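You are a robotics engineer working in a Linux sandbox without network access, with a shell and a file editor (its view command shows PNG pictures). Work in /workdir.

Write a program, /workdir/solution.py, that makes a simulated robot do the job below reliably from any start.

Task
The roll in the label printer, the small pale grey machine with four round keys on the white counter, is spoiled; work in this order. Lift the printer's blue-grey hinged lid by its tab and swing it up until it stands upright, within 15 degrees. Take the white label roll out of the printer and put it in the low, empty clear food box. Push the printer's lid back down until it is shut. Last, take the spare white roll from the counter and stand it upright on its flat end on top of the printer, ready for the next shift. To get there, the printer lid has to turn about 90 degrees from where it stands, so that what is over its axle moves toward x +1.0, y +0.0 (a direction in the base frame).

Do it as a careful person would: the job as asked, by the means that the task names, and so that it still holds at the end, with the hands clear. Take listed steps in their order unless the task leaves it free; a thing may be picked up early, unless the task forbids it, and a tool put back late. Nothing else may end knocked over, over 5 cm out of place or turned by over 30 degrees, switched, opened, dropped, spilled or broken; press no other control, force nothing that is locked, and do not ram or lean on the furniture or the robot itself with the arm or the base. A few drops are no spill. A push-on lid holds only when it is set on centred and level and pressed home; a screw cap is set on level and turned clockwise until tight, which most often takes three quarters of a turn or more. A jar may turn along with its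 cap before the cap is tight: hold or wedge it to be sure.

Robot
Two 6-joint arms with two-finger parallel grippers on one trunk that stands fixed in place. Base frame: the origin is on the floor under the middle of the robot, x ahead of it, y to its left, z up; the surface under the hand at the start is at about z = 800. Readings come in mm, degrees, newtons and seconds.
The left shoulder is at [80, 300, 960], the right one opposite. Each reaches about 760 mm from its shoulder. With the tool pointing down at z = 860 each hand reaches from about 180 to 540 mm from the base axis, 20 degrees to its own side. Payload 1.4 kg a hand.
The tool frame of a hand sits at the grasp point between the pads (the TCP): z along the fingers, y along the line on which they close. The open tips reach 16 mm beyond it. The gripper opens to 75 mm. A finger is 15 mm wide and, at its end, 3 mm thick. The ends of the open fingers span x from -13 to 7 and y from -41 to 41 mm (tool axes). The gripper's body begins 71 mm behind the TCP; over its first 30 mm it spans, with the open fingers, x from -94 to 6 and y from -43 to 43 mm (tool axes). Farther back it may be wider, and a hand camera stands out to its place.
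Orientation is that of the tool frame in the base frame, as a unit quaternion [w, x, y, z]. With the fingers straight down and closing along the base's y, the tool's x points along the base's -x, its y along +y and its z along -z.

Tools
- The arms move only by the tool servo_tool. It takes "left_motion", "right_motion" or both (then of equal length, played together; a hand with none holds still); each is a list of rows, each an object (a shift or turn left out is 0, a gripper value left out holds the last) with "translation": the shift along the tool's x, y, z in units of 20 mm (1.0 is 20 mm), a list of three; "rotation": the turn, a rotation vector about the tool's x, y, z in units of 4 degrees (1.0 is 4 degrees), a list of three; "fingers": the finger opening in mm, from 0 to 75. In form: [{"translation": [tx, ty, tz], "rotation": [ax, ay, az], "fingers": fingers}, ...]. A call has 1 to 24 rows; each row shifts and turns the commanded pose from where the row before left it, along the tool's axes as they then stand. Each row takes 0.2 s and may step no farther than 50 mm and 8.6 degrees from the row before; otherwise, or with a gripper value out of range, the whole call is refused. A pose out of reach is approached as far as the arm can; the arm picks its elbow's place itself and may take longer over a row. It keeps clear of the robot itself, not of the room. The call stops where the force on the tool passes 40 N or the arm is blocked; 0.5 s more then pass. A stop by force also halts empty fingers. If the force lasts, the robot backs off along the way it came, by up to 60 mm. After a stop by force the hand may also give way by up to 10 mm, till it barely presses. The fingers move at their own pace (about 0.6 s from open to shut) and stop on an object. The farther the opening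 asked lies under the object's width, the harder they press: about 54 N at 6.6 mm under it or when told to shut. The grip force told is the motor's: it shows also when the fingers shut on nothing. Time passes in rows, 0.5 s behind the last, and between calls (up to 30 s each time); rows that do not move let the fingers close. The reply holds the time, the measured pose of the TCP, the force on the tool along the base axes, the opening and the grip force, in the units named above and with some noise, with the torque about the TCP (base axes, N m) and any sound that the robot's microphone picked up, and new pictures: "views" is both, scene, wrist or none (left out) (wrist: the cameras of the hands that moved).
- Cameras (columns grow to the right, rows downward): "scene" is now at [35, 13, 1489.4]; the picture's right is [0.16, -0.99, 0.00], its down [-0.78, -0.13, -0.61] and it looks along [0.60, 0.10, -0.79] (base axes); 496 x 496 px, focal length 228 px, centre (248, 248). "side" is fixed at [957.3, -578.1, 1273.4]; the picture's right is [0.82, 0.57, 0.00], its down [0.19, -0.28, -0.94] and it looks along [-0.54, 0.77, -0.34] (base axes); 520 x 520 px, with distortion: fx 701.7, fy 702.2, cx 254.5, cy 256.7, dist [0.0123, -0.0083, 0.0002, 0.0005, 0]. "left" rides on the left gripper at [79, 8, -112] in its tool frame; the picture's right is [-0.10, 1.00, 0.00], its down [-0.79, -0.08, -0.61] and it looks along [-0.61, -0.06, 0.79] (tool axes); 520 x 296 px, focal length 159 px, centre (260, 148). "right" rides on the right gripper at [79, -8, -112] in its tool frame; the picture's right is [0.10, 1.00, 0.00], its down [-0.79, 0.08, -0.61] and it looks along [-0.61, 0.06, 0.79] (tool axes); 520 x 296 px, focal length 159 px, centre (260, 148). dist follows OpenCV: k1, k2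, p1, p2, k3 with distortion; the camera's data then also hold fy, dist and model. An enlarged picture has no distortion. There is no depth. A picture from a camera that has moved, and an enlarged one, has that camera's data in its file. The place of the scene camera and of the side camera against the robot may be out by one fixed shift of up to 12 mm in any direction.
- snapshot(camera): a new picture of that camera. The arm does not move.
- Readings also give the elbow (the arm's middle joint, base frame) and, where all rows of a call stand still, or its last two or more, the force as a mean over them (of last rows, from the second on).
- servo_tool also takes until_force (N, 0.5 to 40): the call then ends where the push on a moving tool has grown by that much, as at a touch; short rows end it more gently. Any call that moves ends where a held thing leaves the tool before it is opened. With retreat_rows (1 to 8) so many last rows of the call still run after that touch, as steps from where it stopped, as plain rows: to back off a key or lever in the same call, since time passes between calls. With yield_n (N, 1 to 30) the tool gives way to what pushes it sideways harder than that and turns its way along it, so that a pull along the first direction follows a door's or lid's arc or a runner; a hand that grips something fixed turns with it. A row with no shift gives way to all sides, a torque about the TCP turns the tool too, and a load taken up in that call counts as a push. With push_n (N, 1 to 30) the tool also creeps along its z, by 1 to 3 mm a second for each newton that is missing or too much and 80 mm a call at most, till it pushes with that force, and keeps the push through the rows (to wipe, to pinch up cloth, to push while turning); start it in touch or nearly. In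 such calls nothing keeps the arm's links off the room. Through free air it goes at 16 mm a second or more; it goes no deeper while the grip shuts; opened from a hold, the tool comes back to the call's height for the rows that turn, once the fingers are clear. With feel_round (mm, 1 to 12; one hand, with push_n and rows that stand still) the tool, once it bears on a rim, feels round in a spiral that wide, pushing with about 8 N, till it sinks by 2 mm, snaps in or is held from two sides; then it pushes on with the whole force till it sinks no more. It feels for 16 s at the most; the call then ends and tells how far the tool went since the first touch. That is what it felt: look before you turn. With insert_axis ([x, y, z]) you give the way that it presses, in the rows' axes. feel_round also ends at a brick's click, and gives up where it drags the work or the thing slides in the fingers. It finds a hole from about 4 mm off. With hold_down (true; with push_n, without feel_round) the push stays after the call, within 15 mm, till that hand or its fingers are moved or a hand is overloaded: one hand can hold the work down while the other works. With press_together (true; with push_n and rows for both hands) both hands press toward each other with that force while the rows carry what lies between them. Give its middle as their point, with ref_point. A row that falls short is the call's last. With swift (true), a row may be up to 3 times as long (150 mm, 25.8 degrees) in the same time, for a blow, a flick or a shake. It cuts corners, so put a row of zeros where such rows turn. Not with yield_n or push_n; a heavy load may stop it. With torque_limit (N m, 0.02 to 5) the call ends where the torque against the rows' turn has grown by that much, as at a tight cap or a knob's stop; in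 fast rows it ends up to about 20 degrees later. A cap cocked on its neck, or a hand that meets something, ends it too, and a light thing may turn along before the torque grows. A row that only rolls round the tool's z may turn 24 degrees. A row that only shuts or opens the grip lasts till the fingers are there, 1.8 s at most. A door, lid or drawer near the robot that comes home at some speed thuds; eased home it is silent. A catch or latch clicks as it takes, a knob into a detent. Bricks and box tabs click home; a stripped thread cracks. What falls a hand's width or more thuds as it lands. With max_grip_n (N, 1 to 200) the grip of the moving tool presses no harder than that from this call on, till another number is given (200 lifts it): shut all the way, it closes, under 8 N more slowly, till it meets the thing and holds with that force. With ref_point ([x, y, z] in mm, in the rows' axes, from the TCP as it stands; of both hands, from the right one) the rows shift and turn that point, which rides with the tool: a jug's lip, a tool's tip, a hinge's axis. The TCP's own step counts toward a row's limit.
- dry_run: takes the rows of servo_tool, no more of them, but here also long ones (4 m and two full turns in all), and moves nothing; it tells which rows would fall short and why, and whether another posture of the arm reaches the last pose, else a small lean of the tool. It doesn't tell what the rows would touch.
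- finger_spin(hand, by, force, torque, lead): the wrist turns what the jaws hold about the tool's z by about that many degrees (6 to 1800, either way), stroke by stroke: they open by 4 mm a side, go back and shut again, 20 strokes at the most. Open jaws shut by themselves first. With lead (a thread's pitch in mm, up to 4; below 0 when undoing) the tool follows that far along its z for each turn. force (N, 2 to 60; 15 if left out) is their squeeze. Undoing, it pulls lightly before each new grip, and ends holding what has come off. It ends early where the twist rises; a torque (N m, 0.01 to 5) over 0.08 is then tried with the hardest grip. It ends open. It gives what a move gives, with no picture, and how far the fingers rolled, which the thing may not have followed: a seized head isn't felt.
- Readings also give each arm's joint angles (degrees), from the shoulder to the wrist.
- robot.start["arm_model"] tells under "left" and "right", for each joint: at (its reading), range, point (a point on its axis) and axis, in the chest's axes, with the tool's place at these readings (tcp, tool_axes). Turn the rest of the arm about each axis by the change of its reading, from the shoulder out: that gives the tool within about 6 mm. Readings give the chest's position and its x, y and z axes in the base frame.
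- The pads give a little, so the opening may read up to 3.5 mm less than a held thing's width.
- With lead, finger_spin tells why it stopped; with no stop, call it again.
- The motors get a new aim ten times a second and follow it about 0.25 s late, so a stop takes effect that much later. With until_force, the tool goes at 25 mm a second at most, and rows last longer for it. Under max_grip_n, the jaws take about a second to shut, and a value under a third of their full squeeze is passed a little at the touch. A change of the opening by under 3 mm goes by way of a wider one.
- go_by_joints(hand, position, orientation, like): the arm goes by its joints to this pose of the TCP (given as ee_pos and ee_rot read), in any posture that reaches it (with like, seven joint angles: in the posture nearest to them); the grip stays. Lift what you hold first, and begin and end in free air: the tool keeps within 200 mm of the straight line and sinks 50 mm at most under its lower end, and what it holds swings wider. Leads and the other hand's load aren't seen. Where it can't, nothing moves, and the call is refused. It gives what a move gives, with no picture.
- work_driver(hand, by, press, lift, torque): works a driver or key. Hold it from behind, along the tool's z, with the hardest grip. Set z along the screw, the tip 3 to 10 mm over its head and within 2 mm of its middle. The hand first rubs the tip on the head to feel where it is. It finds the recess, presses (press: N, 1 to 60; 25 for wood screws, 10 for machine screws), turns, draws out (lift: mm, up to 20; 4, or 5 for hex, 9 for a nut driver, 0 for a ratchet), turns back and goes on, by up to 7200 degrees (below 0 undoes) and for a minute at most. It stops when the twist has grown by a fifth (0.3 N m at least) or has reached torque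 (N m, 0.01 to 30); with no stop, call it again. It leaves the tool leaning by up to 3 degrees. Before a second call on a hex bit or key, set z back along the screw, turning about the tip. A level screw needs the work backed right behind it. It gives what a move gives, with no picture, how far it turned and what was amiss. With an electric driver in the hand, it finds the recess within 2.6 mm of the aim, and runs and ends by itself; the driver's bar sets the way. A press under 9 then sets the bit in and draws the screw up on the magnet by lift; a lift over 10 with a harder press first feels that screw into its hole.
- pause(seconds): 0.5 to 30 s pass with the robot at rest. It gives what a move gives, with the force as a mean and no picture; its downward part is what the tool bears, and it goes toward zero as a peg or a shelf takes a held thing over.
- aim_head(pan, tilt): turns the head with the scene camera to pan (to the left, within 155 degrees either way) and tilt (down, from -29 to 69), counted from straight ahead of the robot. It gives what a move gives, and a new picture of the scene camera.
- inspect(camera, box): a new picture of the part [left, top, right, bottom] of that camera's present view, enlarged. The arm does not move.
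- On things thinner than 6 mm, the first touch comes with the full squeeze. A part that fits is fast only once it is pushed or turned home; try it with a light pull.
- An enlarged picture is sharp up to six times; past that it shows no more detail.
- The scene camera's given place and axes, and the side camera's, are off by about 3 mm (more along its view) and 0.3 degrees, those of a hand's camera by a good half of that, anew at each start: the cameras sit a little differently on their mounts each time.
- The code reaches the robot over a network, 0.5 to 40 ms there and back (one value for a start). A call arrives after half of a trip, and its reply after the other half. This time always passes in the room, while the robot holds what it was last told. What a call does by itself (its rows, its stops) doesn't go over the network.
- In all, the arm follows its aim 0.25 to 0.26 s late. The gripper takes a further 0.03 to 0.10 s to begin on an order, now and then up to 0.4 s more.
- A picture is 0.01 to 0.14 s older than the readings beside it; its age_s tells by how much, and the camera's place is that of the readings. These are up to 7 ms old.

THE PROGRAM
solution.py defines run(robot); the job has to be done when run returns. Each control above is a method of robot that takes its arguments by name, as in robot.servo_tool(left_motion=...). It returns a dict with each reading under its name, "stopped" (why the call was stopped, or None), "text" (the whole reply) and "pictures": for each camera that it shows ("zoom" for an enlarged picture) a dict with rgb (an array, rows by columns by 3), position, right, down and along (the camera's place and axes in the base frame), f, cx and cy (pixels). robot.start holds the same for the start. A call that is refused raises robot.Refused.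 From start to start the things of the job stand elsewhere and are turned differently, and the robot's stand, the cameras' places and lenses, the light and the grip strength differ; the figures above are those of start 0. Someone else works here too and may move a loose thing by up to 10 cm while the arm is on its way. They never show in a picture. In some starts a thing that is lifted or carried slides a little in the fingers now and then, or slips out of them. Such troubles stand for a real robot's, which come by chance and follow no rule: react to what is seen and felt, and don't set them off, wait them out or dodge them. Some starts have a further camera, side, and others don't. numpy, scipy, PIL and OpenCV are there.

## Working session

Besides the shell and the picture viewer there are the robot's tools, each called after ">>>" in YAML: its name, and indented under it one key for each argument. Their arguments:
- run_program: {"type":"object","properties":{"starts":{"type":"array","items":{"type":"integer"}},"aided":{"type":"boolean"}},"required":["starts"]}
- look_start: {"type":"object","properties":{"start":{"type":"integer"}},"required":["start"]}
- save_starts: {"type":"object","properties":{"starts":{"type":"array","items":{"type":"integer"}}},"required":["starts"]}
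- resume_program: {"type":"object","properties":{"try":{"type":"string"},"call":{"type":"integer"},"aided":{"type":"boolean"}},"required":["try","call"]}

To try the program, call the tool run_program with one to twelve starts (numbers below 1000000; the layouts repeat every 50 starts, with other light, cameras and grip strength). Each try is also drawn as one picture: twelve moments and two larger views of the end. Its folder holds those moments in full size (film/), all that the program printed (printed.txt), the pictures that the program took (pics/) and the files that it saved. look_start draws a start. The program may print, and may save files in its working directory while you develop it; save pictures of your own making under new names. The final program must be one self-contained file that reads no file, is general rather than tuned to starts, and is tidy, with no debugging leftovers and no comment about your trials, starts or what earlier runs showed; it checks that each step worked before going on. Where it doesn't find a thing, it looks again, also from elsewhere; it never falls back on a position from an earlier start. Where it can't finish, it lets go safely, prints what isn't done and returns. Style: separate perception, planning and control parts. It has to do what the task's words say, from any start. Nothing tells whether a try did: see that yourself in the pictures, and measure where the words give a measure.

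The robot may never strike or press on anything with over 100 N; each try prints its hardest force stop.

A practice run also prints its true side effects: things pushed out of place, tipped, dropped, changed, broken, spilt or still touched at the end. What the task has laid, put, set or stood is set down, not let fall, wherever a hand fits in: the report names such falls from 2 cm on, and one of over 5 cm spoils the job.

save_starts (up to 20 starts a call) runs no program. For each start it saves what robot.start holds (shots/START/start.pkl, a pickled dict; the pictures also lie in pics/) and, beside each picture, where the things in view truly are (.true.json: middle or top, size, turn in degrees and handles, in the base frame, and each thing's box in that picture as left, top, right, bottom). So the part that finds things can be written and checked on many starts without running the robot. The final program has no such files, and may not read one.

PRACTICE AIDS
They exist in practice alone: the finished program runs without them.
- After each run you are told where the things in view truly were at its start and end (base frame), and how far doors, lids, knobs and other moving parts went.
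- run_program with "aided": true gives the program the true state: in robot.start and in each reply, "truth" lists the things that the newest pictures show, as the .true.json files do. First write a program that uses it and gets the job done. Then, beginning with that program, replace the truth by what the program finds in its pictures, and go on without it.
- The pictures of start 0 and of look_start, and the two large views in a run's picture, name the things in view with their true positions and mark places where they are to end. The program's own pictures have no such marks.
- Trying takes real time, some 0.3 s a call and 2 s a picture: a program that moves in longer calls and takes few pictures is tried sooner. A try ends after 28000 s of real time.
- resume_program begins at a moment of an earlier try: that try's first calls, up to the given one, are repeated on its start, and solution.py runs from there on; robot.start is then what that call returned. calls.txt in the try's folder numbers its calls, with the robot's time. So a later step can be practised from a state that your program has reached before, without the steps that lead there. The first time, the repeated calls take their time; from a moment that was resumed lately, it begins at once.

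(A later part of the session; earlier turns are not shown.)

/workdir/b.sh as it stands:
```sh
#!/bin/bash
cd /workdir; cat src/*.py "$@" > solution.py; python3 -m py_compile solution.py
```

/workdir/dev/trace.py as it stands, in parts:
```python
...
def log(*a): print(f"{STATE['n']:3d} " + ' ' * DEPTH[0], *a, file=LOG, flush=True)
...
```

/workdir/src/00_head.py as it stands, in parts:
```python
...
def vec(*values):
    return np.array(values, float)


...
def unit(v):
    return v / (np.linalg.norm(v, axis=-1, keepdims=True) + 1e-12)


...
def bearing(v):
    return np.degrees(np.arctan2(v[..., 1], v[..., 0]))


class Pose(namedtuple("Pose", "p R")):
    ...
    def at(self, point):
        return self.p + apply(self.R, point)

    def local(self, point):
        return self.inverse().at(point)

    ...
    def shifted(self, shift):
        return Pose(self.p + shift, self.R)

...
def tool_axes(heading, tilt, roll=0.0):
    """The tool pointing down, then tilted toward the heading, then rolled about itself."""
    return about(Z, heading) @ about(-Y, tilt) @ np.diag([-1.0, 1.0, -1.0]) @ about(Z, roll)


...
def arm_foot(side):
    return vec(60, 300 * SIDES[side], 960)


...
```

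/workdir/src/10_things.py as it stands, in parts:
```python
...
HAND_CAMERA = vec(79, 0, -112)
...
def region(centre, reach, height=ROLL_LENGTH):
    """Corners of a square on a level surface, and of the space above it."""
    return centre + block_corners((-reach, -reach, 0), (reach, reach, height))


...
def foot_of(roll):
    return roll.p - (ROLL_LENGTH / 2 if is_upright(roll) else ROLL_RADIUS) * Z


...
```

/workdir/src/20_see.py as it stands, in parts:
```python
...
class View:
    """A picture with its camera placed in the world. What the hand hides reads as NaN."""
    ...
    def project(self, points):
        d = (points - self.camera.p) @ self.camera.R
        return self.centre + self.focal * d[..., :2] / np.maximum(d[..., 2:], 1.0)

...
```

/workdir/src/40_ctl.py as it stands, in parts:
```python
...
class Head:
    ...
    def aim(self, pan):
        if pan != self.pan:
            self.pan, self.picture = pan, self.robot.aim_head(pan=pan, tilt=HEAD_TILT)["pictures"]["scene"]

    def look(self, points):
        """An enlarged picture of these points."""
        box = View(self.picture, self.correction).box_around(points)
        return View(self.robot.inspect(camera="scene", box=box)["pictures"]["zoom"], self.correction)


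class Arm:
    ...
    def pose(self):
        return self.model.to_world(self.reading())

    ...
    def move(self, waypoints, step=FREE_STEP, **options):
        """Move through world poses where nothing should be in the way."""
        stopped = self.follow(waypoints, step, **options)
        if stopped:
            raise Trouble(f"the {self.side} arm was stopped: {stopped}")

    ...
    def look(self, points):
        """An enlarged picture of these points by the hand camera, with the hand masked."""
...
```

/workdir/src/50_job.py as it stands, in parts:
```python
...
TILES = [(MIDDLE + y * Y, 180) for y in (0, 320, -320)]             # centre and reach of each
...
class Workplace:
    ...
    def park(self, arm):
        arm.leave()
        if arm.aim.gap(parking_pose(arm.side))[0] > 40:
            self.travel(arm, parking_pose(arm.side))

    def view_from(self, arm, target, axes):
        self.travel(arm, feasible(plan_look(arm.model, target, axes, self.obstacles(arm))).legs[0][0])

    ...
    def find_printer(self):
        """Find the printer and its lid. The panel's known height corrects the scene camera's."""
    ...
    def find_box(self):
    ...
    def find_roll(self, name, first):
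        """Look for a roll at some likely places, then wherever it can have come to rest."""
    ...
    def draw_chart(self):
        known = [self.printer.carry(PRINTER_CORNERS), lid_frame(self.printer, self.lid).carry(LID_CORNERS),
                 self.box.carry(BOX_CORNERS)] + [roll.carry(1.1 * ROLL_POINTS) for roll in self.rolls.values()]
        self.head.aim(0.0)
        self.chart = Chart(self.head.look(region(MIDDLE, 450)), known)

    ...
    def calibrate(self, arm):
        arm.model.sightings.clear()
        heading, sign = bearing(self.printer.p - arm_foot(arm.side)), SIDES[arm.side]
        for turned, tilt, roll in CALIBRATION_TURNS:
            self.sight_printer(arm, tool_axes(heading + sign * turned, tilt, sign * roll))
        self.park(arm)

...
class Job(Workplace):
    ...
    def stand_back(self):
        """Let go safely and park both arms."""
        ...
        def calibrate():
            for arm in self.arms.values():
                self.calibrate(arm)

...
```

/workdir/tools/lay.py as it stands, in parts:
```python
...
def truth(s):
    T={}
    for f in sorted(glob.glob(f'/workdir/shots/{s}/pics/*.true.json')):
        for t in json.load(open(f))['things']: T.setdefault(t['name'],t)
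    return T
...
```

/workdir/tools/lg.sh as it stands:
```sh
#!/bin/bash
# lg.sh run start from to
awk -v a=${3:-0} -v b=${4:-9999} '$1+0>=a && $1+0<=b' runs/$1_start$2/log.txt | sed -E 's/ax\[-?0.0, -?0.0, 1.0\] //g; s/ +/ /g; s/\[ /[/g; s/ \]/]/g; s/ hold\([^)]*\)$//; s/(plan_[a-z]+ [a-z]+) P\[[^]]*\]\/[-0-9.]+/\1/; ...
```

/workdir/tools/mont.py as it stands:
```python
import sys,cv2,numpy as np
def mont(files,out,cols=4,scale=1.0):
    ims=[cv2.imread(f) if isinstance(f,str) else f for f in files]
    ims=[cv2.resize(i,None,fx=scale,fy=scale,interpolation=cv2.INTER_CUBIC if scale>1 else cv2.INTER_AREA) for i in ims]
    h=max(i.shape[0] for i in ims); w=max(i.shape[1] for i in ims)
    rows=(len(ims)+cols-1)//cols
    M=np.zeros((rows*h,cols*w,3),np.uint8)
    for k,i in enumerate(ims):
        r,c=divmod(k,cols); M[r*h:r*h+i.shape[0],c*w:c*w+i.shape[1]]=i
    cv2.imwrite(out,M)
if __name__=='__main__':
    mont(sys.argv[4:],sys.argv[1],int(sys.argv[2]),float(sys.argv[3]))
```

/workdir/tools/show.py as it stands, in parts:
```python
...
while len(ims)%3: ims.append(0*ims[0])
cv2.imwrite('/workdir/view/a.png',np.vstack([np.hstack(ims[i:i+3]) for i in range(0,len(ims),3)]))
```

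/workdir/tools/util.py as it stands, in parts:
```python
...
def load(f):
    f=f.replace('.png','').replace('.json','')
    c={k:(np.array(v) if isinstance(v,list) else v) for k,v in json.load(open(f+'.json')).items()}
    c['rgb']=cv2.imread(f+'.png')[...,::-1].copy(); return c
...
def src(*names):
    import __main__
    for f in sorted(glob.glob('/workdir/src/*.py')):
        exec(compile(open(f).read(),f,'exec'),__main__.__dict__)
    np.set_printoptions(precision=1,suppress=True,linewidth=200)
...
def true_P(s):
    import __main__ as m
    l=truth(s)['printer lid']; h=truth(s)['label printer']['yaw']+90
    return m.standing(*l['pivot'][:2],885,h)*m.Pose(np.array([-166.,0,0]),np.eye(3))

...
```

```bash
cd /workdir && tools/lg.sh 015 44 120 200; cat tools/lay.py; python3 - <<'E'
import sys; sys.path.insert(0,'tools')
from lay import truth
for s in (44,49):
    for k,v in truth(s).items(): print(s,k,str(v)[:260])
E
```

```text
120 TRUE printer lid [([518, -107, 913], 24, '')]
121 TRUE printer lid [([515, -104, 900], 11.4, '')]
122 TRUE printer lid [([515, -103, 897], 8.3, '')]
123 TRUE printer lid [([514, -103, 889], -0, '')]
123 !! None ['heard: click']
123 press_lid 
123 plan_press right -> plan(right strain 0.00 cost 0.00 [-96. -52.1 50. 24.8]) 
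125 confirm_printer 
126 fit_panel -> fit(P[459.6 -23.1 885.1]/-53.5 0.99) 
132 . enter r at [460.5 -109.7 904.5] miss [1. 0.6 10.1] trim [-0. -0.7 -5.9] F [-1. -0. 7.] w 0.0
133 stand_back 
135 find_printer 
136 fit_panel -> fit(P[459.6 -23.1 885.]/-53.5 0.99) 
136 lid_angle P[459.6 -23.1 885.]/-53.5 -> 0.50 1.96 
136 put_printer_back 
136 stand_spare_roll 
136 find_printer 
137 fit_panel -> fit(P[459.7 -23.1 884.9]/-53.4 0.99) 
137 lid_angle P[459.7 -23.1 884.9]/-53.4 -> 0.50 1.96 
137 find_box 
138 find_box 110 -> m([595.6 237.9 798.4] h13 0.75) m([592.3 227.3 801.4] h180 0.51) m([628.1 244.2 799.9] h11 0.40) 
138 find_roll spare
139 find_rolls 70 -> m([448.4 -330.4 827.4] h0 0.81) m([446.2 -328.8 830.6] h0 0.80) m([449.8 -332.2 825.2] ax[-0.8, 0.6, 0.0] h-157 0.40) 
139 carry_roll spare
139 choose_grip spare
139 plan_pick right -> plan(right strain 0.07 cost 0.03 [35.9 7.3 -0.4 -2.9 0.1 0.6 -1.4 -50.9 -0.6 18. 0.3]) hold([1.3 0. 5.9]) 
139 approach_roll right spare plan(right strain 0.07 cost 0.03 [35.9 7.3 -0.4 -2.9 0.1 0.6 -1.4 -50.9 -0.6 18. 0.3])
142 fit_roll P[448.4 -330.4 827.4]/0.0 -> m([444.5 -328.5 827.3] h0 0.81) 
148 TRUE label roll [([439, -327, 829], 33, 0)]
148 . enter r at [442.8 -328.7 832.8] miss [0.7 -0.3 -0.2] trim [-2.9 0.3 -7.] F [-0. -1. 3.] w 75.1
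149 TRUE label roll [([441, -326, 830], 26, 3)]
149 . grip r at [442.7 -329.7 832.1] miss [0.6 -1.3 -0.8] trim [-2.9 0.3 -7.] F [-1. -1. 2.] w 58.8
150 TRUE label roll [([426, -316, 895], 25, 5)]
150 put_on_lid right
150 plan_place right hold([1.3 0. 5.9]) -> plan(right strain 0.07 cost 0.02 [0.5 0.1 48. -0.9 17.9 0.]) 
151 TRUE label roll [([497, -164, 956], 27, 9)]
152 TRUE printer lid [([520, -95, 893], -0, '')]
152 TRUE label printer [([479, -46, 845], -140, 2)]
152 TRUE label roll [([499, -148, 955], 27, 9)]
154 fit_roll P[1.3 0. 5.9]/180.0 -> m([-1.9 2.2 9.7] ax[0.64, -0.02, 0.77] h179 0.66) 
154 fit_held_roll P[503.9 -149.2 958.6]/-174.3 P[1.3 0. 5.9]/180.0 -> m([-1.9 2.2 9.7] ax[0.64, -0.02, 0.77] h179 0.66) 
154 confirm_printer 
155 fit_panel -> fit(P[460.5 -18.6 886.7]/-50.3 1.00) 
155 set_down right
155 plan_place right hold([-1.9 2.2 9.7]) -> plan(right strain 0.07 cost 0.02 [0.2 0.1 -80.5 -0.4 18.5 0.]) 
156 TRUE printer lid [([521, -96, 890], -0, '')]
156 TRUE label printer [([480, -47, 843], -140, 0)]
156 TRUE label roll [([498, -148, 948], 26, 7)]
164 TRUE label roll [([512, -129, 921], 28, 2)]
164 . enter r at [516.4 -131.2 923.6] miss [0.3 -19.2 2.5] trim [10. 10. 10.] F [0. -4. 1.] w 58.8
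165 TRUE label roll [([510, -129, 921], 29, 2)]
166 TRUE label roll [([418, -228, 849], 61, 61)]
166 stand_back 
167 TRUE label roll [([419, -756, 27], -29, 90)]
167 !! None ['heard: thud']
168 find_printer 
169 fit_panel -> fit(P[462.1 -20. 885.4]/-50.2 1.00) 
169 lid_angle P[462.1 -20. 885.4]/-50.2 -> 0.50 1.96 
169 find_box 
170 TRUE label roll [([565, 243, 831], 110, 90)]
170 find_box 110 -> m([593.2 236.7 801.7] h11 0.73) m([589.8 246.5 799.8] h24 0.45) m([590.7 215.9 799.6] h167 0.44) 
170 find_roll spare
171 find_rolls 70 -> m([593.3 -106.4 916.3] ax[-0.87, 0.49, 0.0] h130 -0.01) m([561.8 -154.4 916.6] ax[0.39, 0.92, -0.0] h-178 -0.02) m([588.2 -48.7 915.1] ax[0.9, 0.44, 
172 find_rolls 180 -> m([651.1 176.4 828.2] ax[-0.24, 0.97, 0.0] h140 0.25) m([395. -182.7 827.3] ax[-0.0, 1.0, 0.0] h56 0.25) m([404.1 26.3 829.9] h0 0.23) 
173 find_rolls 180 -> m([394.4 413.3 827.3] ax[1.0, 0.02, 0.0] h-36 0.29) m([663.2 274.4 826.2] ax[-0.42, 0.91, -0.0] h12 0.27) m([655.5 180.4 827.6] ax[-0.36, 0.93, -0.0
174 find_rolls 180 -> m([509.9 -234.2 828.4] ax[0.24, 0.97, -0.0] h-138 0.45) m([507.4 -238.3 826.5] ax[0.56, 0.83, -0.0] h-155 0.41) m([584.1 -254.2 827.2] ax[-0.03, 1.0
175 find_rolls 130 -> m([530.8 36.4 915.7] ax[-0.64, 0.77, 0.0] h62 0.20) m([497.6 46.9 915.2] ax[0.86, 0.51, -0.0] h122 0.15) m([364. -31.7 916.9] h-0 0.14) 
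177 find_rolls 70 -> m([595.3 -99.7 916.6] ax[-0.89, 0.46, 0.0] h-162 -0.00) m([597.3 -56.7 917.5] ax[0.9, 0.44, -0.0] h-70 -0.01) m([513.3 -184. 915.8] ax[0.65, 0.76, 0.
178 find_rolls 180 -> m([396.4 29.8 826.7] ax[-0.02, 1.0, 0.0] h57 0.26) m([395.7 -175.7 827.1] ax[0.01, 1.0, 0.0] h80 0.26) m([655.8 180.6 827.3] ax[-0.37, 0.93, 0.0] h1
179 find_rolls 180 -> m([663.3 277.6 826.2] ax[-0.44, 0.9, 0.0] h95 0.32) m([396.4 416.8 827.1] ax[1.0, -0.07, -0.0] h132 0.29) m([654.2 177.6 827.1] ax[-0.29, 0.96, 0.0]
180 find_rolls 180 -> m([508.6 -235.2 828.1] ax[0.49, 0.87, -0.0] h163 0.43) m([503.9 -243.7 827.2] ax[0.71, 0.7, 0.0] h-40 0.40) m([508.8 -259.4 827.9] ax[0.02, 1.0, 0.0
181 find_rolls 130 -> m([533.9 35.3 916.9] ax[-0.67, 0.74, -0.0] h-110 0.22) m([369.2 -34. 917.7] h0 0.16) m([498.4 49.9 915.1] ax[0.86, 0.51, 0.0] h-29 0.14) 
183 find_rolls 70 -> m([612. -39.1 921.1] h0 0.02) m([592.7 -111.5 915.9] ax[-0.83, 0.56, -0.0] h-106 0.01) m([583.3 -47.2 914.9] ax[0.89, 0.45, 0.0] h-48 -0.08) 
184 find_rolls 180 -> m([636.6 174.8 828.3] ax[0.98, 0.2, -0.0] h-120 0.24) m([654.2 168.9 827.1] ax[0.16, 0.99, 0.0] h52 0.22) m([394. -158.3 827.3] ax[0.01, 1.0, 0.0] h
185 find_rolls 180 -> m([395.2 408.7 826.5] ax[1.0, -0.04, 0.0] h-66 0.31) m([394.8 396.7 826.9] ax[0.0, 1.0, -0.0] h-154 0.29) m([637.7 175.5 827.3] ax[0.98, 0.19, -0.0]
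186 find_rolls 180 -> m([506.6 -238.6 825.1] ax[0.63, 0.78, 0.0] h114 0.39) m([512.6 -226.8 828.1] ax[0.31, 0.95, 0.0] h104 0.35) m([583. -253. 826.4] ax[-0.03, 1.0, 0.0]
187 find_rolls 130 -> m([531.8 33.2 916.2] ax[-0.64, 0.77, 0.0] h-141 0.19) m([503.2 68.7 916.1] ax[-0.65, 0.76, 0.0] h103 0.14) m([362.5 -36.6 916.1] h0 0.10) 
191 find_rolls 70 -> m([450.8 -133. 918.7] h0 0.11) m([567.9 -39.4 917.3] ax[-0.75, 0.66, 0.0] h84 0.07) m([590.5 -111.3 915.7] ax[1.0, -0.1, 0.0] h-67 0.02) 
197 find_rolls 180 -> m([349. -156.4 828.] ax[1.0, 0.03, 0.0] h-4 0.56) m([407.9 -181.2 828.9] ax[1.0, -0.02, -0.0] h-150 0.43) m([350. -129.9 825.8] ax[1.0, 0.01, 0.0] h
import json,pickle,glob,os,sys,numpy as np
def truth(s):
    T={}
    for f in sorted(glob.glob(f'/workdir/shots/{s}/pics/*.true.json')):
        for t in json.load(open(f))['things']: T.setdefault(t['name'],t)
    return T
def start(s): return pickle.load(open(f'/workdir/shots/{s}/start.pkl','rb'))
if __name__=='__main__':
  for s in range(50):
    T=truth(s); st=start(s)
    p=T['label printer']; l=T['printer lid']; r=T.get('label roll',{}); b=T.get('sample box',{})
    c=np.array(l['centre'][:2]); d=min(np.hypot(c[0]-60,c[1]-300),np.hypot(c[0]-60,c[1]+300))
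    print(s,'side' in st['pictures'],'lid',l['centre'][:2],'head',p['yaw']+90,'d%.0f'%d,'roll',r.get('centre',[0,0])[:2],'box',b.get('centre',[0,0])[:2],b.get('yaw'),'stamp',T.get('rubber stamp',{}).get('centre',[0,0])[:2],p['size'],p['foot_top_z'][0])
44 printer lid {'name': 'printer lid', 'centre': [514.0, -103.0, 889.0], 'handles': [[487.0, -67.0, 901.0]], 'moves': 'turns', 'axis': [0.8, 0.6, 0.0], 'pivot': [550.0, -150.0, 888.0], 'now': -0.0, 'shut_open': [0.0, 105.0], 'box': [0, 213, 80, 253]}
44 sample box {'name': 'sample box', 'centre': [586.0, 236.0, 830.0], 'size': [162.0, 90.0, 61.0], 'yaw': 11.0, 'tilt': 0, 'foot_top_z': [800.0, 861.0], 'box': [223, 167, 265, 218]}
44 label roll {'name': 'label roll', 'centre': [440.0, -323.0, 829.0], 'size': [54.0, 54.0, 58.0], 'yaw': 33.0, 'tilt': 0, 'foot_top_z': [800.0, 858.0]}
44 label printer {'name': 'label printer', 'centre': [476.0, -51.0, 842.0], 'size': [170.0, 245.0, 85.0], 'yaw': -143.0, 'tilt': 0, 'foot_top_z': [800.0, 885.0], 'box': [0, 97, 137, 244]}
44 label printer cord {'name': 'label printer cord', 'centre': [469.0, -244.0, 844.0], 'corners': [[514.0, -207.0, 829.0], [466.0, -176.0, 819.0], [407.0, -261.0, 843.0], [472.0, -298.0, 872.0]], 'top_z': 872.0}
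44 label printer plug {'name': 'label printer plug', 'centre': [472.0, -244.0, 821.0], 'size': [36.0, 40.0, 43.0], 'yaw': -90.0, 'tilt': 12, 'foot_top_z': [796.0, 846.0]}
44 print key {'name': 'print key', 'centre': [395.0, -37.0, 887.0], 'handles': [[395.0, -37.0, 888.0]], 'moves': 'slides', 'axis': [0.0, 0.0, -1.0], 'now': -0.0, 'shut_open': [0.0, 2.0]}
44 ink pad {'name': 'ink pad', 'centre': [650.0, -380.0, 808.0], 'size': [110.0, 144.0, 16.0], 'yaw': -90.0, 'tilt': 0, 'foot_top_z': [800.0, 816.0]}
44 rubber stamp {'name': 'rubber stamp', 'centre': [650.0, -240.0, 839.0], 'size': [62.0, 32.0, 78.0], 'yaw': -90.0, 'tilt': 0, 'foot_top_z': [800.0, 878.0], 'handles': [[650.0, -240.0, 861.0]], 'box': [20, 245, 41, 255]}
44 biscuit price key {'name': 'biscuit price key', 'centre': [485.0, 30.0, 887.0], 'handles': [[485.0, 30.0, 888.0]], 'moves': 'slides', 'axis': [0.0, 0.0, -1.0], 'now': -0.0, 'shut_open': [0.0, 2.0], 'box': [56, 206, 79, 217]}
44 sweets price key {'name': 'sweets price key', 'centre': [425.0, -15.0, 887.0], 'handles': [[425.0, -15.0, 888.0]], 'moves': 'slides', 'axis': [0.0, 0.0, -1.0], 'now': -0.0, 'shut_open': [0.0, 2.0]}
44 rusk price key {'name': 'rusk price key', 'centre': [455.0, 8.0, 887.0], 'handles': [[455.0, 8.0, 888.0]], 'moves': 'slides', 'axis': [0.0, 0.0, -1.0], 'now': -0.0, 'shut_open': [0.0, 2.0], 'box': [15, 194, 43, 206]}
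44 left counter drawer {'name': 'left counter drawer', 'centre': [570.0, 110.0, 645.0], 'handles': [[357.0, 110.0, 680.0]], 'moves': 'slides', 'axis': [-1.0, 0.0, 0.0], 'now': 0.0, 'shut_open': [0.0, 380.0], 'box': [11, 53, 342, 103]}
44 empty roll core {'name': 'empty roll core', 'centre': [725.0, -195.0, 808.0], 'size': [16.0, 16.0, 58.0], 'yaw': -150.0, 'tilt': 90, 'foot_top_z': [800.0, 816.0], 'box': [88, 229, 104, 240]}
44 scan key {'name': 'scan key', 'centre': [565.0, 610.0, 829.0], 'handles': [[565.0, 610.0, 831.0]], 'moves': 'slides', 'axis': [0.0, 0.0, -1.0], 'now': -0.0, 'shut_open': [0.0, 2.0], 'box': [445, 177, 465, 188]}
44 shop scale tare button {'name': 'shop scale tare button', 'centre': [746.0, 210.0, 864.0], 'handles': [[746.0, 210.0, 866.0]], 'moves': 'slides', 'axis': [0.51, 0.0, -0.86], 'now': -0.0, 'shut_open': [0.0, 2.0]}
49 printer lid {'name': 'printer lid', 'centre': [492.0, -6.0, 889.0], 'handles': [[480.0, 37.0, 901.0]], 'moves': 'turns', 'axis': [0.97, 0.26, 0.0], 'pivot': [507.0, -63.0, 888.0], 'now': -0.0, 'shut_open': [0.0, 105.0], 'box': [0, 174, 130, 247]}
49 sample box {'name': 'sample box', 'centre': [578.0, 365.0, 830.0], 'size': [162.0, 90.0, 61.0], 'yaw': 105.0, 'tilt': 0, 'foot_top_z': [800.0, 861.0], 'box': [263, 174, 310, 219]}
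49 label roll {'name': 'label roll', 'centre': [423.0, -134.0, 829.0], 'size': [54.0, 54.0, 58.0], 'yaw': 23.0, 'tilt': 0, 'foot_top_z': [800.0, 858.0], 'box': [0, 141, 11, 160]}
49 label printer {'name': 'label printer', 'centre': [475.0, 56.0, 842.0], 'size': [170.0, 245.0, 85.0], 'yaw': -165.0, 'tilt': 0, 'foot_top_z': [800.0, 885.0], 'box': [0, 97, 187, 234]}
49 label printer cord {'name': 'label printer cord', 'centre': [423.0, -126.0, 842.0], 'corners': [[444.0, -156.0, 835.0], [416.0, -56.0, 820.0], [416.0, -56.0, 820.0], [406.0, -182.0, 867.0]], 'top_z': 884.0, 'box': [10, 140, 24, 154]}
49 sweets price key {'name': 'sweets price key', 'centre': [441.0, 109.0, 887.0], 'handles': [[441.0, 109.0, 888.0]], 'moves': 'slides', 'axis': [0.0, 0.0, -1.0], 'now': -0.0, 'shut_open': [0.0, 2.0], 'box': [86, 182, 112, 196]}
49 rusk price key {'name': 'rusk price key', 'centre': [477.0, 118.0, 887.0], 'handles': [[477.0, 118.0, 888.0]], 'moves': 'slides', 'axis': [0.0, 0.0, -1.0], 'now': -0.0, 'shut_open': [0.0, 2.0], 'box': [117, 200, 138, 212]}
49 print key {'name': 'print key', 'centre': [405.0, 99.0, 887.0], 'handles': [[405.0, 99.0, 888.0]], 'moves': 'slides', 'axis': [0.0, 0.0, -1.0], 'now': -0.0, 'shut_open': [0.0, 2.0], 'box': [47, 159, 78, 176]}
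49 ink pad {'name': 'ink pad', 'centre': [600.0, -280.0, 808.0], 'size': [110.0, 144.0, 16.0], 'yaw': -90.0, 'tilt': 0, 'foot_top_z': [800.0, 816.0]}
49 biscuit price key {'name': 'biscuit price key', 'centre': [514.0, 128.0, 887.0], 'handles': [[514.0, 128.0, 888.0]], 'moves': 'slides', 'axis': [0.0, 0.0, -1.0], 'now': -0.0, 'shut_open': [0.0, 2.0], 'box': [141, 214, 160, 224]}
49 label printer plug {'name': 'label printer plug', 'centre': [475.0, -94.0, 821.0], 'size': [36.0, 40.0, 43.0], 'yaw': -91.0, 'tilt': 1, 'foot_top_z': [800.0, 843.0]}
49 rubber stamp {'name': 'rubber stamp', 'centre': [600.0, -140.0, 839.0], 'size': [62.0, 32.0, 78.0], 'yaw': -90.0, 'tilt': 0, 'foot_top_z': [800.0, 878.0], 'handles': [[600.0, -140.0, 861.0]], 'box': [44, 234, 64, 244]}
49 left counter drawer {'name': 'left counter drawer', 'centre': [520.0, 210.0, 645.0], 'handles': [[307.0, 210.0, 680.0]], 'moves': 'slides', 'axis': [-1.0, 0.0, 0.0], 'now': 0.0, 'shut_open': [0.0, 380.0], 'box': [149, 11, 253, 43]}
49 shop scale tare button {'name': 'shop scale tare button', 'centre': [696.0, 310.0, 864.0], 'handles': [[696.0, 310.0, 866.0]], 'moves': 'slides', 'axis': [0.51, 0.0, -0.86], 'now': -0.0, 'shut_open': [0.0, 2.0]}
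49 old price card {'name': 'old price card', 'centre': [697.0, -290.0, 800.0], 'size': [127.0, 76.0, 0.0], 'yaw': -90.0, 'tilt': 0, 'foot_top_z': [800.0, 800.0]}
49 right counter drawer {'name': 'right counter drawer', 'centre': [520.0, -470.0, 645.0], 'handles': [[307.0, -470.0, 680.0]], 'moves': 'slides', 'axis': [-1.0, 0.0, 0.0], 'now': 0.0, 'shut_open': [0.0, 380.0]}
```

```bash
cd /workdir && python3 - <<'E'
exec(open('/workdir/tools/util.py').read()); src()
for s in range(50):
    T=truth(s); P=true_P(s); r=T.get('label roll'); c=T.get('label printer cord'); pl=T.get('label printer plug')
    print(s, 'roll',r and r['centre'][:2], 'local', r and P.local(vec(*r['centre']))[:2].round(), 'plug', pl and (pl['centre'][:2], P.local(vec(*pl['centre']))[:2].round()), 'cord', c and (c['centre'], c['top_z']))
E
ls shots/44/pics shots/49/pics
```

```text
0 roll [570.0, -72.0] local [  85. -142.] plug None cord None
1 roll [502.0, -339.0] local [ 352. -151.] plug ([525.0, -182.0], array([205., -91.])) cord ([433.0, -159.0, 819.0], 831.0)
2 roll [378.0, -240.0] local [-139. -143.] plug None cord None
3 roll [519.0, -187.0] local [  77. -182.] plug None cord ([700.0, -113.0, 820.0], 834.0)
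4 roll [534.0, -211.0] local [  99. -231.] plug None cord ([694.0, -99.0, 812.0], 834.0)
5 roll [470.0, -345.0] local [ -93. -312.] plug None cord None
6 roll [449.0, -230.0] local [  42. -262.] plug None cord ([756.0, -114.0, 818.0], 834.0)
7 roll [511.0, -230.0] local [-130. -115.] plug None cord None
8 roll [456.0, -252.0] local [   6. -260.] plug None cord ([689.0, -94.0, 812.0], 834.0)
9 roll [472.0, -134.0] local [  78. -195.] plug None cord None
10 roll [602.0, -279.0] local [  84. -163.] plug None cord ([776.0, -200.0, 812.0], 834.0)
11 roll [508.0, -148.0] local [  23. -168.] plug None cord None
12 roll [417.0, -243.0] local [  83. -210.] plug None cord ([624.0, -121.0, 818.0], 833.0)
13 roll [546.0, -273.0] local [  78. -314.] plug None cord None
14 roll [491.0, -274.0] local [  -3. -275.] plug None cord None
15 roll [536.0, -348.0] local [  25. -349.] plug None cord None
16 roll [440.0, -270.0] local [ 114. -225.] plug ([506.0, -207.0], array([ 163., -148.])) cord ([492.0, -157.0, 837.0], 868.0)
17 roll [461.0, -340.0] local [ -57. -298.] plug None cord ([788.0, -188.0, 812.0], 834.0)
18 roll [563.0, -131.0] local [ 132. -146.] plug None cord None
19 roll [499.0, -253.0] local [ 204. -160.] plug ([573.0, -192.0], array([203., -64.])) cord ([597.0, -164.0, 813.0], 835.0)
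20 roll [419.0, -300.0] local [  85. -275.] plug None cord ([647.0, -101.0, 814.0], 834.0)
21 roll [466.0, -128.0] local [   2. -149.] plug None cord ([706.0, -94.0, 813.0], 834.0)
22 roll [417.0, -189.0] local [-203. -210.] plug None cord None
23 roll [487.0, -187.0] local [ 107. -170.] plug None cord ([692.0, -104.0, 814.0], 833.0)
24 roll [468.0, -286.0] local [-231. -192.] plug None cord None
25 roll [511.0, -247.0] local [  50. -267.] plug None cord None
26 roll [477.0, -181.0] local [  83. -230.] plug None cord None
27 roll [576.0, -205.0] local [ -35. -263.] plug None cord None
28 roll [421.0, -319.0] local [-234. -368.] plug None cord None
29 roll [368.0, -143.0] local [ 176. -254.] plug None cord ([628.0, -36.0, 816.0], 831.0)
30 roll [565.0, -208.0] local [  21. -201.] plug None cord None
31 roll [444.0, -309.0] local [ 156. -300.] plug ([567.0, -193.0], array([ 187., -134.])) cord ([508.0, -157.0, 818.0], 831.0)
32 roll [570.0, -158.0] local [-161.  -78.] plug None cord None
33 roll [504.0, -234.0] local [  19. -205.] plug None cord ([794.0, -146.0, 814.0], 834.0)
34 roll [478.0, -339.0] local [-115. -273.] plug None cord None
35 roll [357.0, -204.0] local [  19. -200.] plug None cord ([629.0, -120.0, 818.0], 833.0)
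36 roll [503.0, -351.0] local [-130.  -89.] plug None cord None
37 roll [375.0, -87.0] local [ -84. -132.] plug None cord None
38 roll [412.0, -341.0] local [  93. -374.] plug None cord ([670.0, -95.0, 812.0], 834.0)
39 roll [469.0, -242.0] local [ -43. -265.] plug None cord None
40 roll [519.0, -178.0] local [  84. -148.] plug None cord ([694.0, -149.0, 812.0], 834.0)
41 roll [592.0, -225.0] local [ 164. -171.] plug None cord ([714.0, -144.0, 813.0], 834.0)
42 roll [422.0, -305.0] local [ 129. -299.] plug ([537.0, -189.0], array([ 176., -143.])) cord ([507.0, -145.0, 815.0], 827.0)
43 roll [466.0, -289.0] local [ -75. -245.] plug None cord None
44 roll [440.0, -323.0] local [ 238. -192.] plug ([472.0, -244.0], array([ 194., -119.])) cord ([469.0, -244.0, 844.0], 872.0)
45 roll [483.0, -282.0] local [  68. -339.] plug None cord None
46 roll [354.0, -245.0] local [ -31. -289.] plug None cord ([651.0, -65.0, 813.0], 834.0)
47 roll [467.0, -331.0] local [ -73. -352.] plug None cord None
48 roll [433.0, -151.0] local [  -8. -231.] plug None cord None
49 roll [423.0, -134.0] local [ 213. -100.] plug ([475.0, -94.0], array([188., -39.])) cord ([423.0, -126.0, 842.0], 884.0)
shots/44/pics:
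000_left.json
000_left.png
000_left.true.json
000_right.json
000_right.png
000_right.true.json
000_scene.json
000_scene.png
000_scene.true.json
000_side.json
000_side.png
000_side.true.json

shots/49/pics:
000_left.json
000_left.png
000_left.true.json
000_right.json
000_right.png
000_right.true.json
000_scene.json
000_scene.png
000_scene.true.json
000_side.json
000_side.png
000_side.true.json
```

>>> look_start:
  start: 49

```text
time_s: 0.0
left_ee_pos: [396.9, 299.3, 885.2]
left_ee_rot: [0.0, 0.002, 1.0, -0.004]
left_wrist_force: [-0.6, -0.3, -0.2]
left_torque: [0.0, 0.02, 0.0]
left_grip_width: 75.1
left_grasp_force: 0.1
left_joint angles: [0.0, 26.7, 0.0, 93.3, 60.0, 89.6, -0.2]
left_elbow: [197.9, 299.9, 1196.1]
right_ee_pos: [396.3, -302.4, 884.4]
right_ee_rot: [-0.001, 0.0, 1.0, -0.003]
right_wrist_force: [0.6, 0.2, 0.5]
right_torque: [0.01, -0.04, -0.01]
right_grip_width: 75.1
right_grasp_force: 0.0
right_joint angles: [-0.2, 26.7, 0.0, 93.4, 60.0, 90.4, -0.3]
right_elbow: [199.1, -299.8, 1195.9]
chest position: [-0.1, 0.1, 959.8]
chest axes: [[1.0, 0.0, 0.0], [0.0, 1.0, 0.0], [0.0, 0.0, 1.0]]
head pan, tilt: [15.1, 53.8]
pictures: runs/016_start49/pics/000_scene.png, runs/016_start49/pics/000_right.png, runs/016_start49/pics/000_left.png, runs/016_start49/pics/000_side.png
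```

```bash
cd /workdir && python3 - <<'E'
exec(open('/workdir/tools/util.py').read()); src()
ims=[]
for s in (49,44,16,1,19,31):
    c=load(f'shots/{s}/pics/000_scene'); v=View(c); r=vec(*truth(s)['label roll']['centre'])
    u=v.project(r).astype(int); crop=c['rgb'][u[1]-40:u[1]+25,u[0]-45:u[0]+25,::-1]
    im=cv2.resize(crop,(490,455),interpolation=cv2.INTER_CUBIC); cv2.putText(im,str(s),(5,20),0,.7,(0,0,255),2); ims.append(im)
cv2.imwrite('view/a.png',np.vstack([np.hstack(ims[:3]),np.hstack(ims[3:])]))
E
```

```text
(no output)
```

View /workdir/view/a.png

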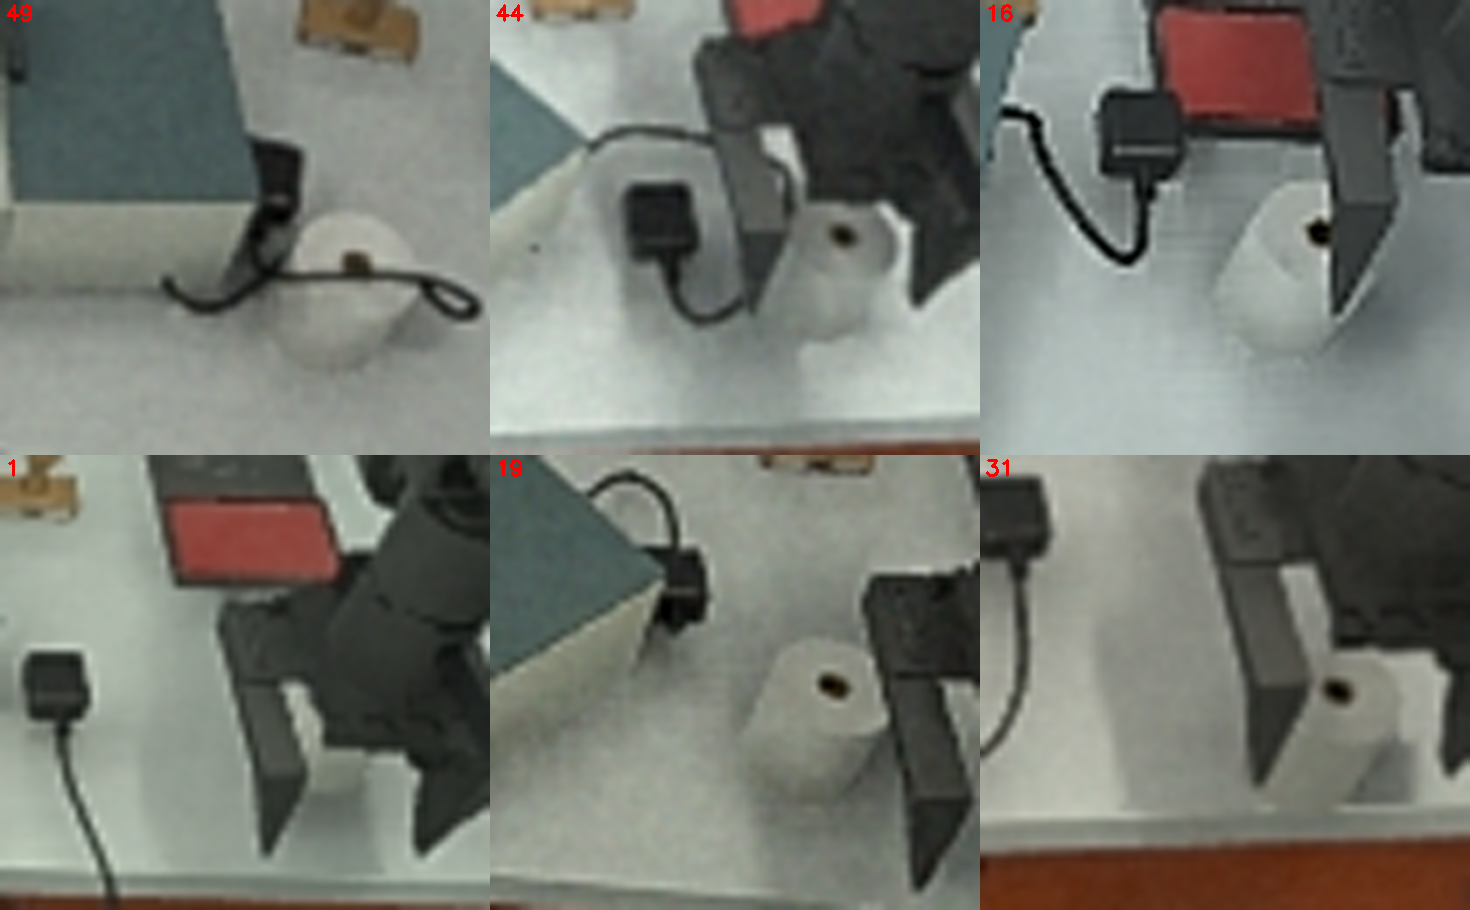

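View /workdir/runs/016_start49/pics/000_side.png

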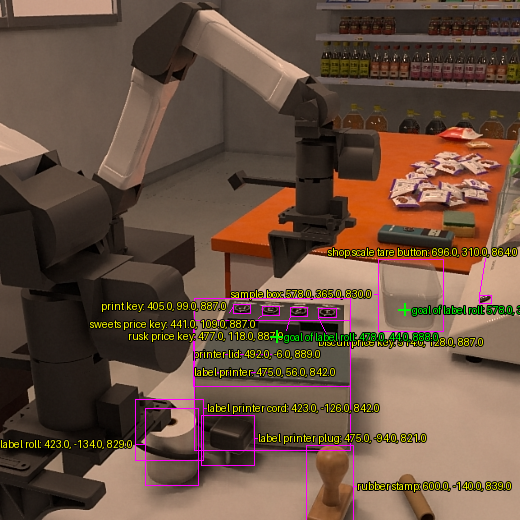

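```bash
cd /workdir && python3 - <<'E'
exec(open('/workdir/tools/util.py').read()); src()
ims=[]
for s,cam in ((49,'side'),(49,'right'),(44,'side'),(44,'right')):
    c=load(f'shots/{s}/pics/000_{cam}'); v=View(c); r=vec(*truth(s)['label roll']['centre'])
    u=v.project(r).astype(int); u=np.clip(u,[90,75],[c['rgb'].shape[1]-90,c['rgb'].shape[0]-75]); crop=c['rgb'][u[1]-75:u[1]+75,u[0]-90:u[0]+90,::-1]
    im=cv2.resize((255*(crop/255)**.7).astype(np.uint8),(600,500),interpolation=cv2.INTER_CUBIC); cv2.putText(im,str(s)+cam,(5,20),0,.7,(0,0,255),2); ims.append(im)
cv2.imwrite('view/a.png',np.vstack([np.hstack(ims[:2]),np.hstack(ims[2:])]))
E
```

```text
(no output)
```

View /workdir/view/a.png

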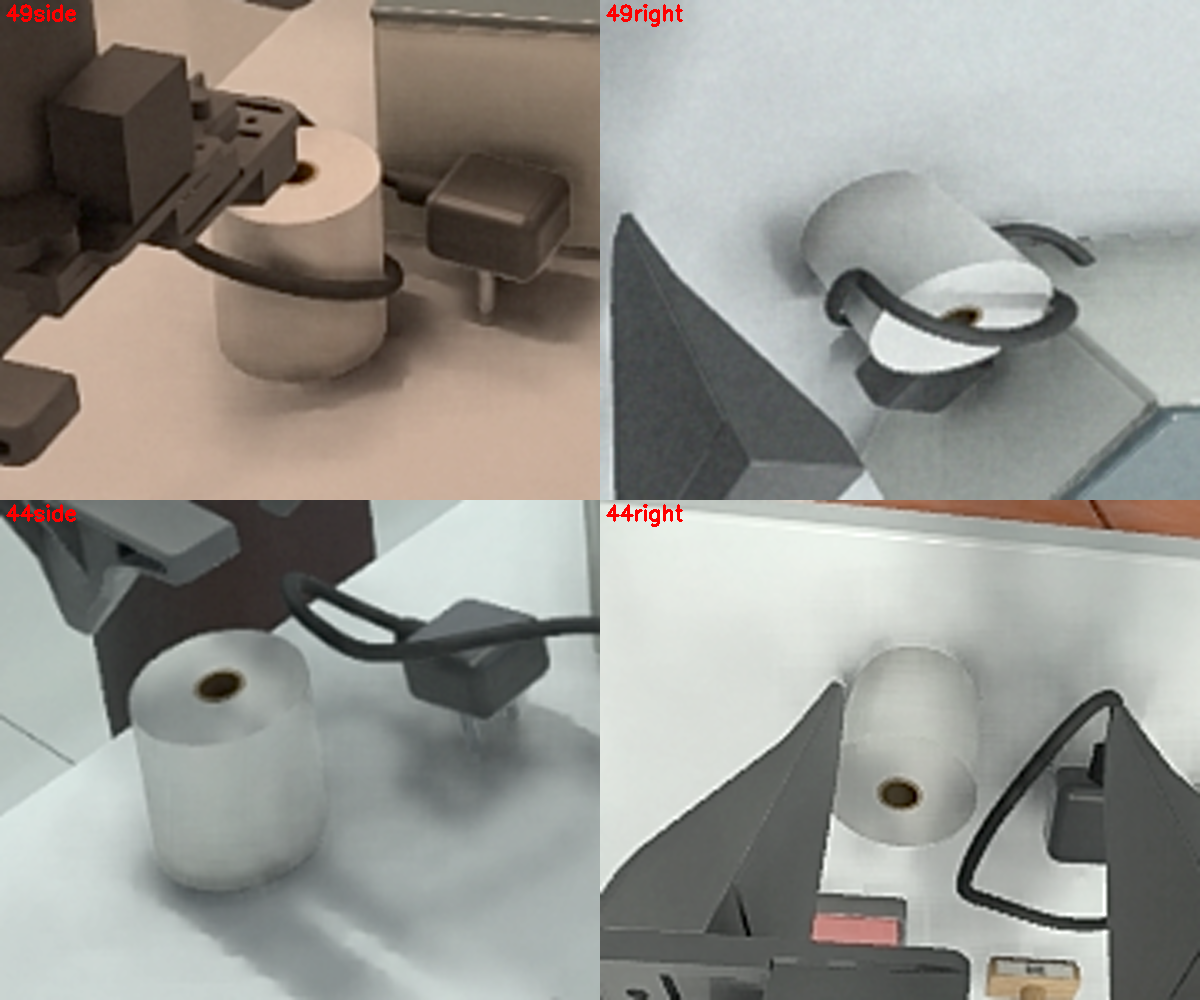

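```bash
cd /workdir && cat > dev/e8.py <<'E'


def _run(robot):
    job = Job(robot)
    for arm in job.arms.values():
        arm.move([arm.aim.shifted(110 * Z)])
    job.stand_back(); job.find_printer(); job.find_box(); job.find_roll("spare", [TILES[2]]); job.draw_chart()
    arm = job.arms['right']; job.calibrate(arm)
    roll = job.rolls['spare']
    log('ROLL', roll.p)
    job.head.look(region(foot_of(roll), 100, 100))
    h = bearing(roll.p - arm_foot(arm.side))
    for turned, tilt, r in ((0, -5, 0), (60, 30, 0), (-60, 30, 0), (0, 35, 0), (90, 35, 40), (-90, 35, -40)):
        try:
            job.view_from(arm, roll.p, tool_axes(h + turned, tilt, r))
            arm.look(region(foot_of(roll), 100, 100))
            log('view', turned, tilt, unit(arm.pose().at(HAND_CAMERA) - roll.p) * 100)
        except Trouble as t: log(t)
    job.park(arm)
E
./b.sh dev/trace.py dev/e8.py
```

```text
(no output)
```

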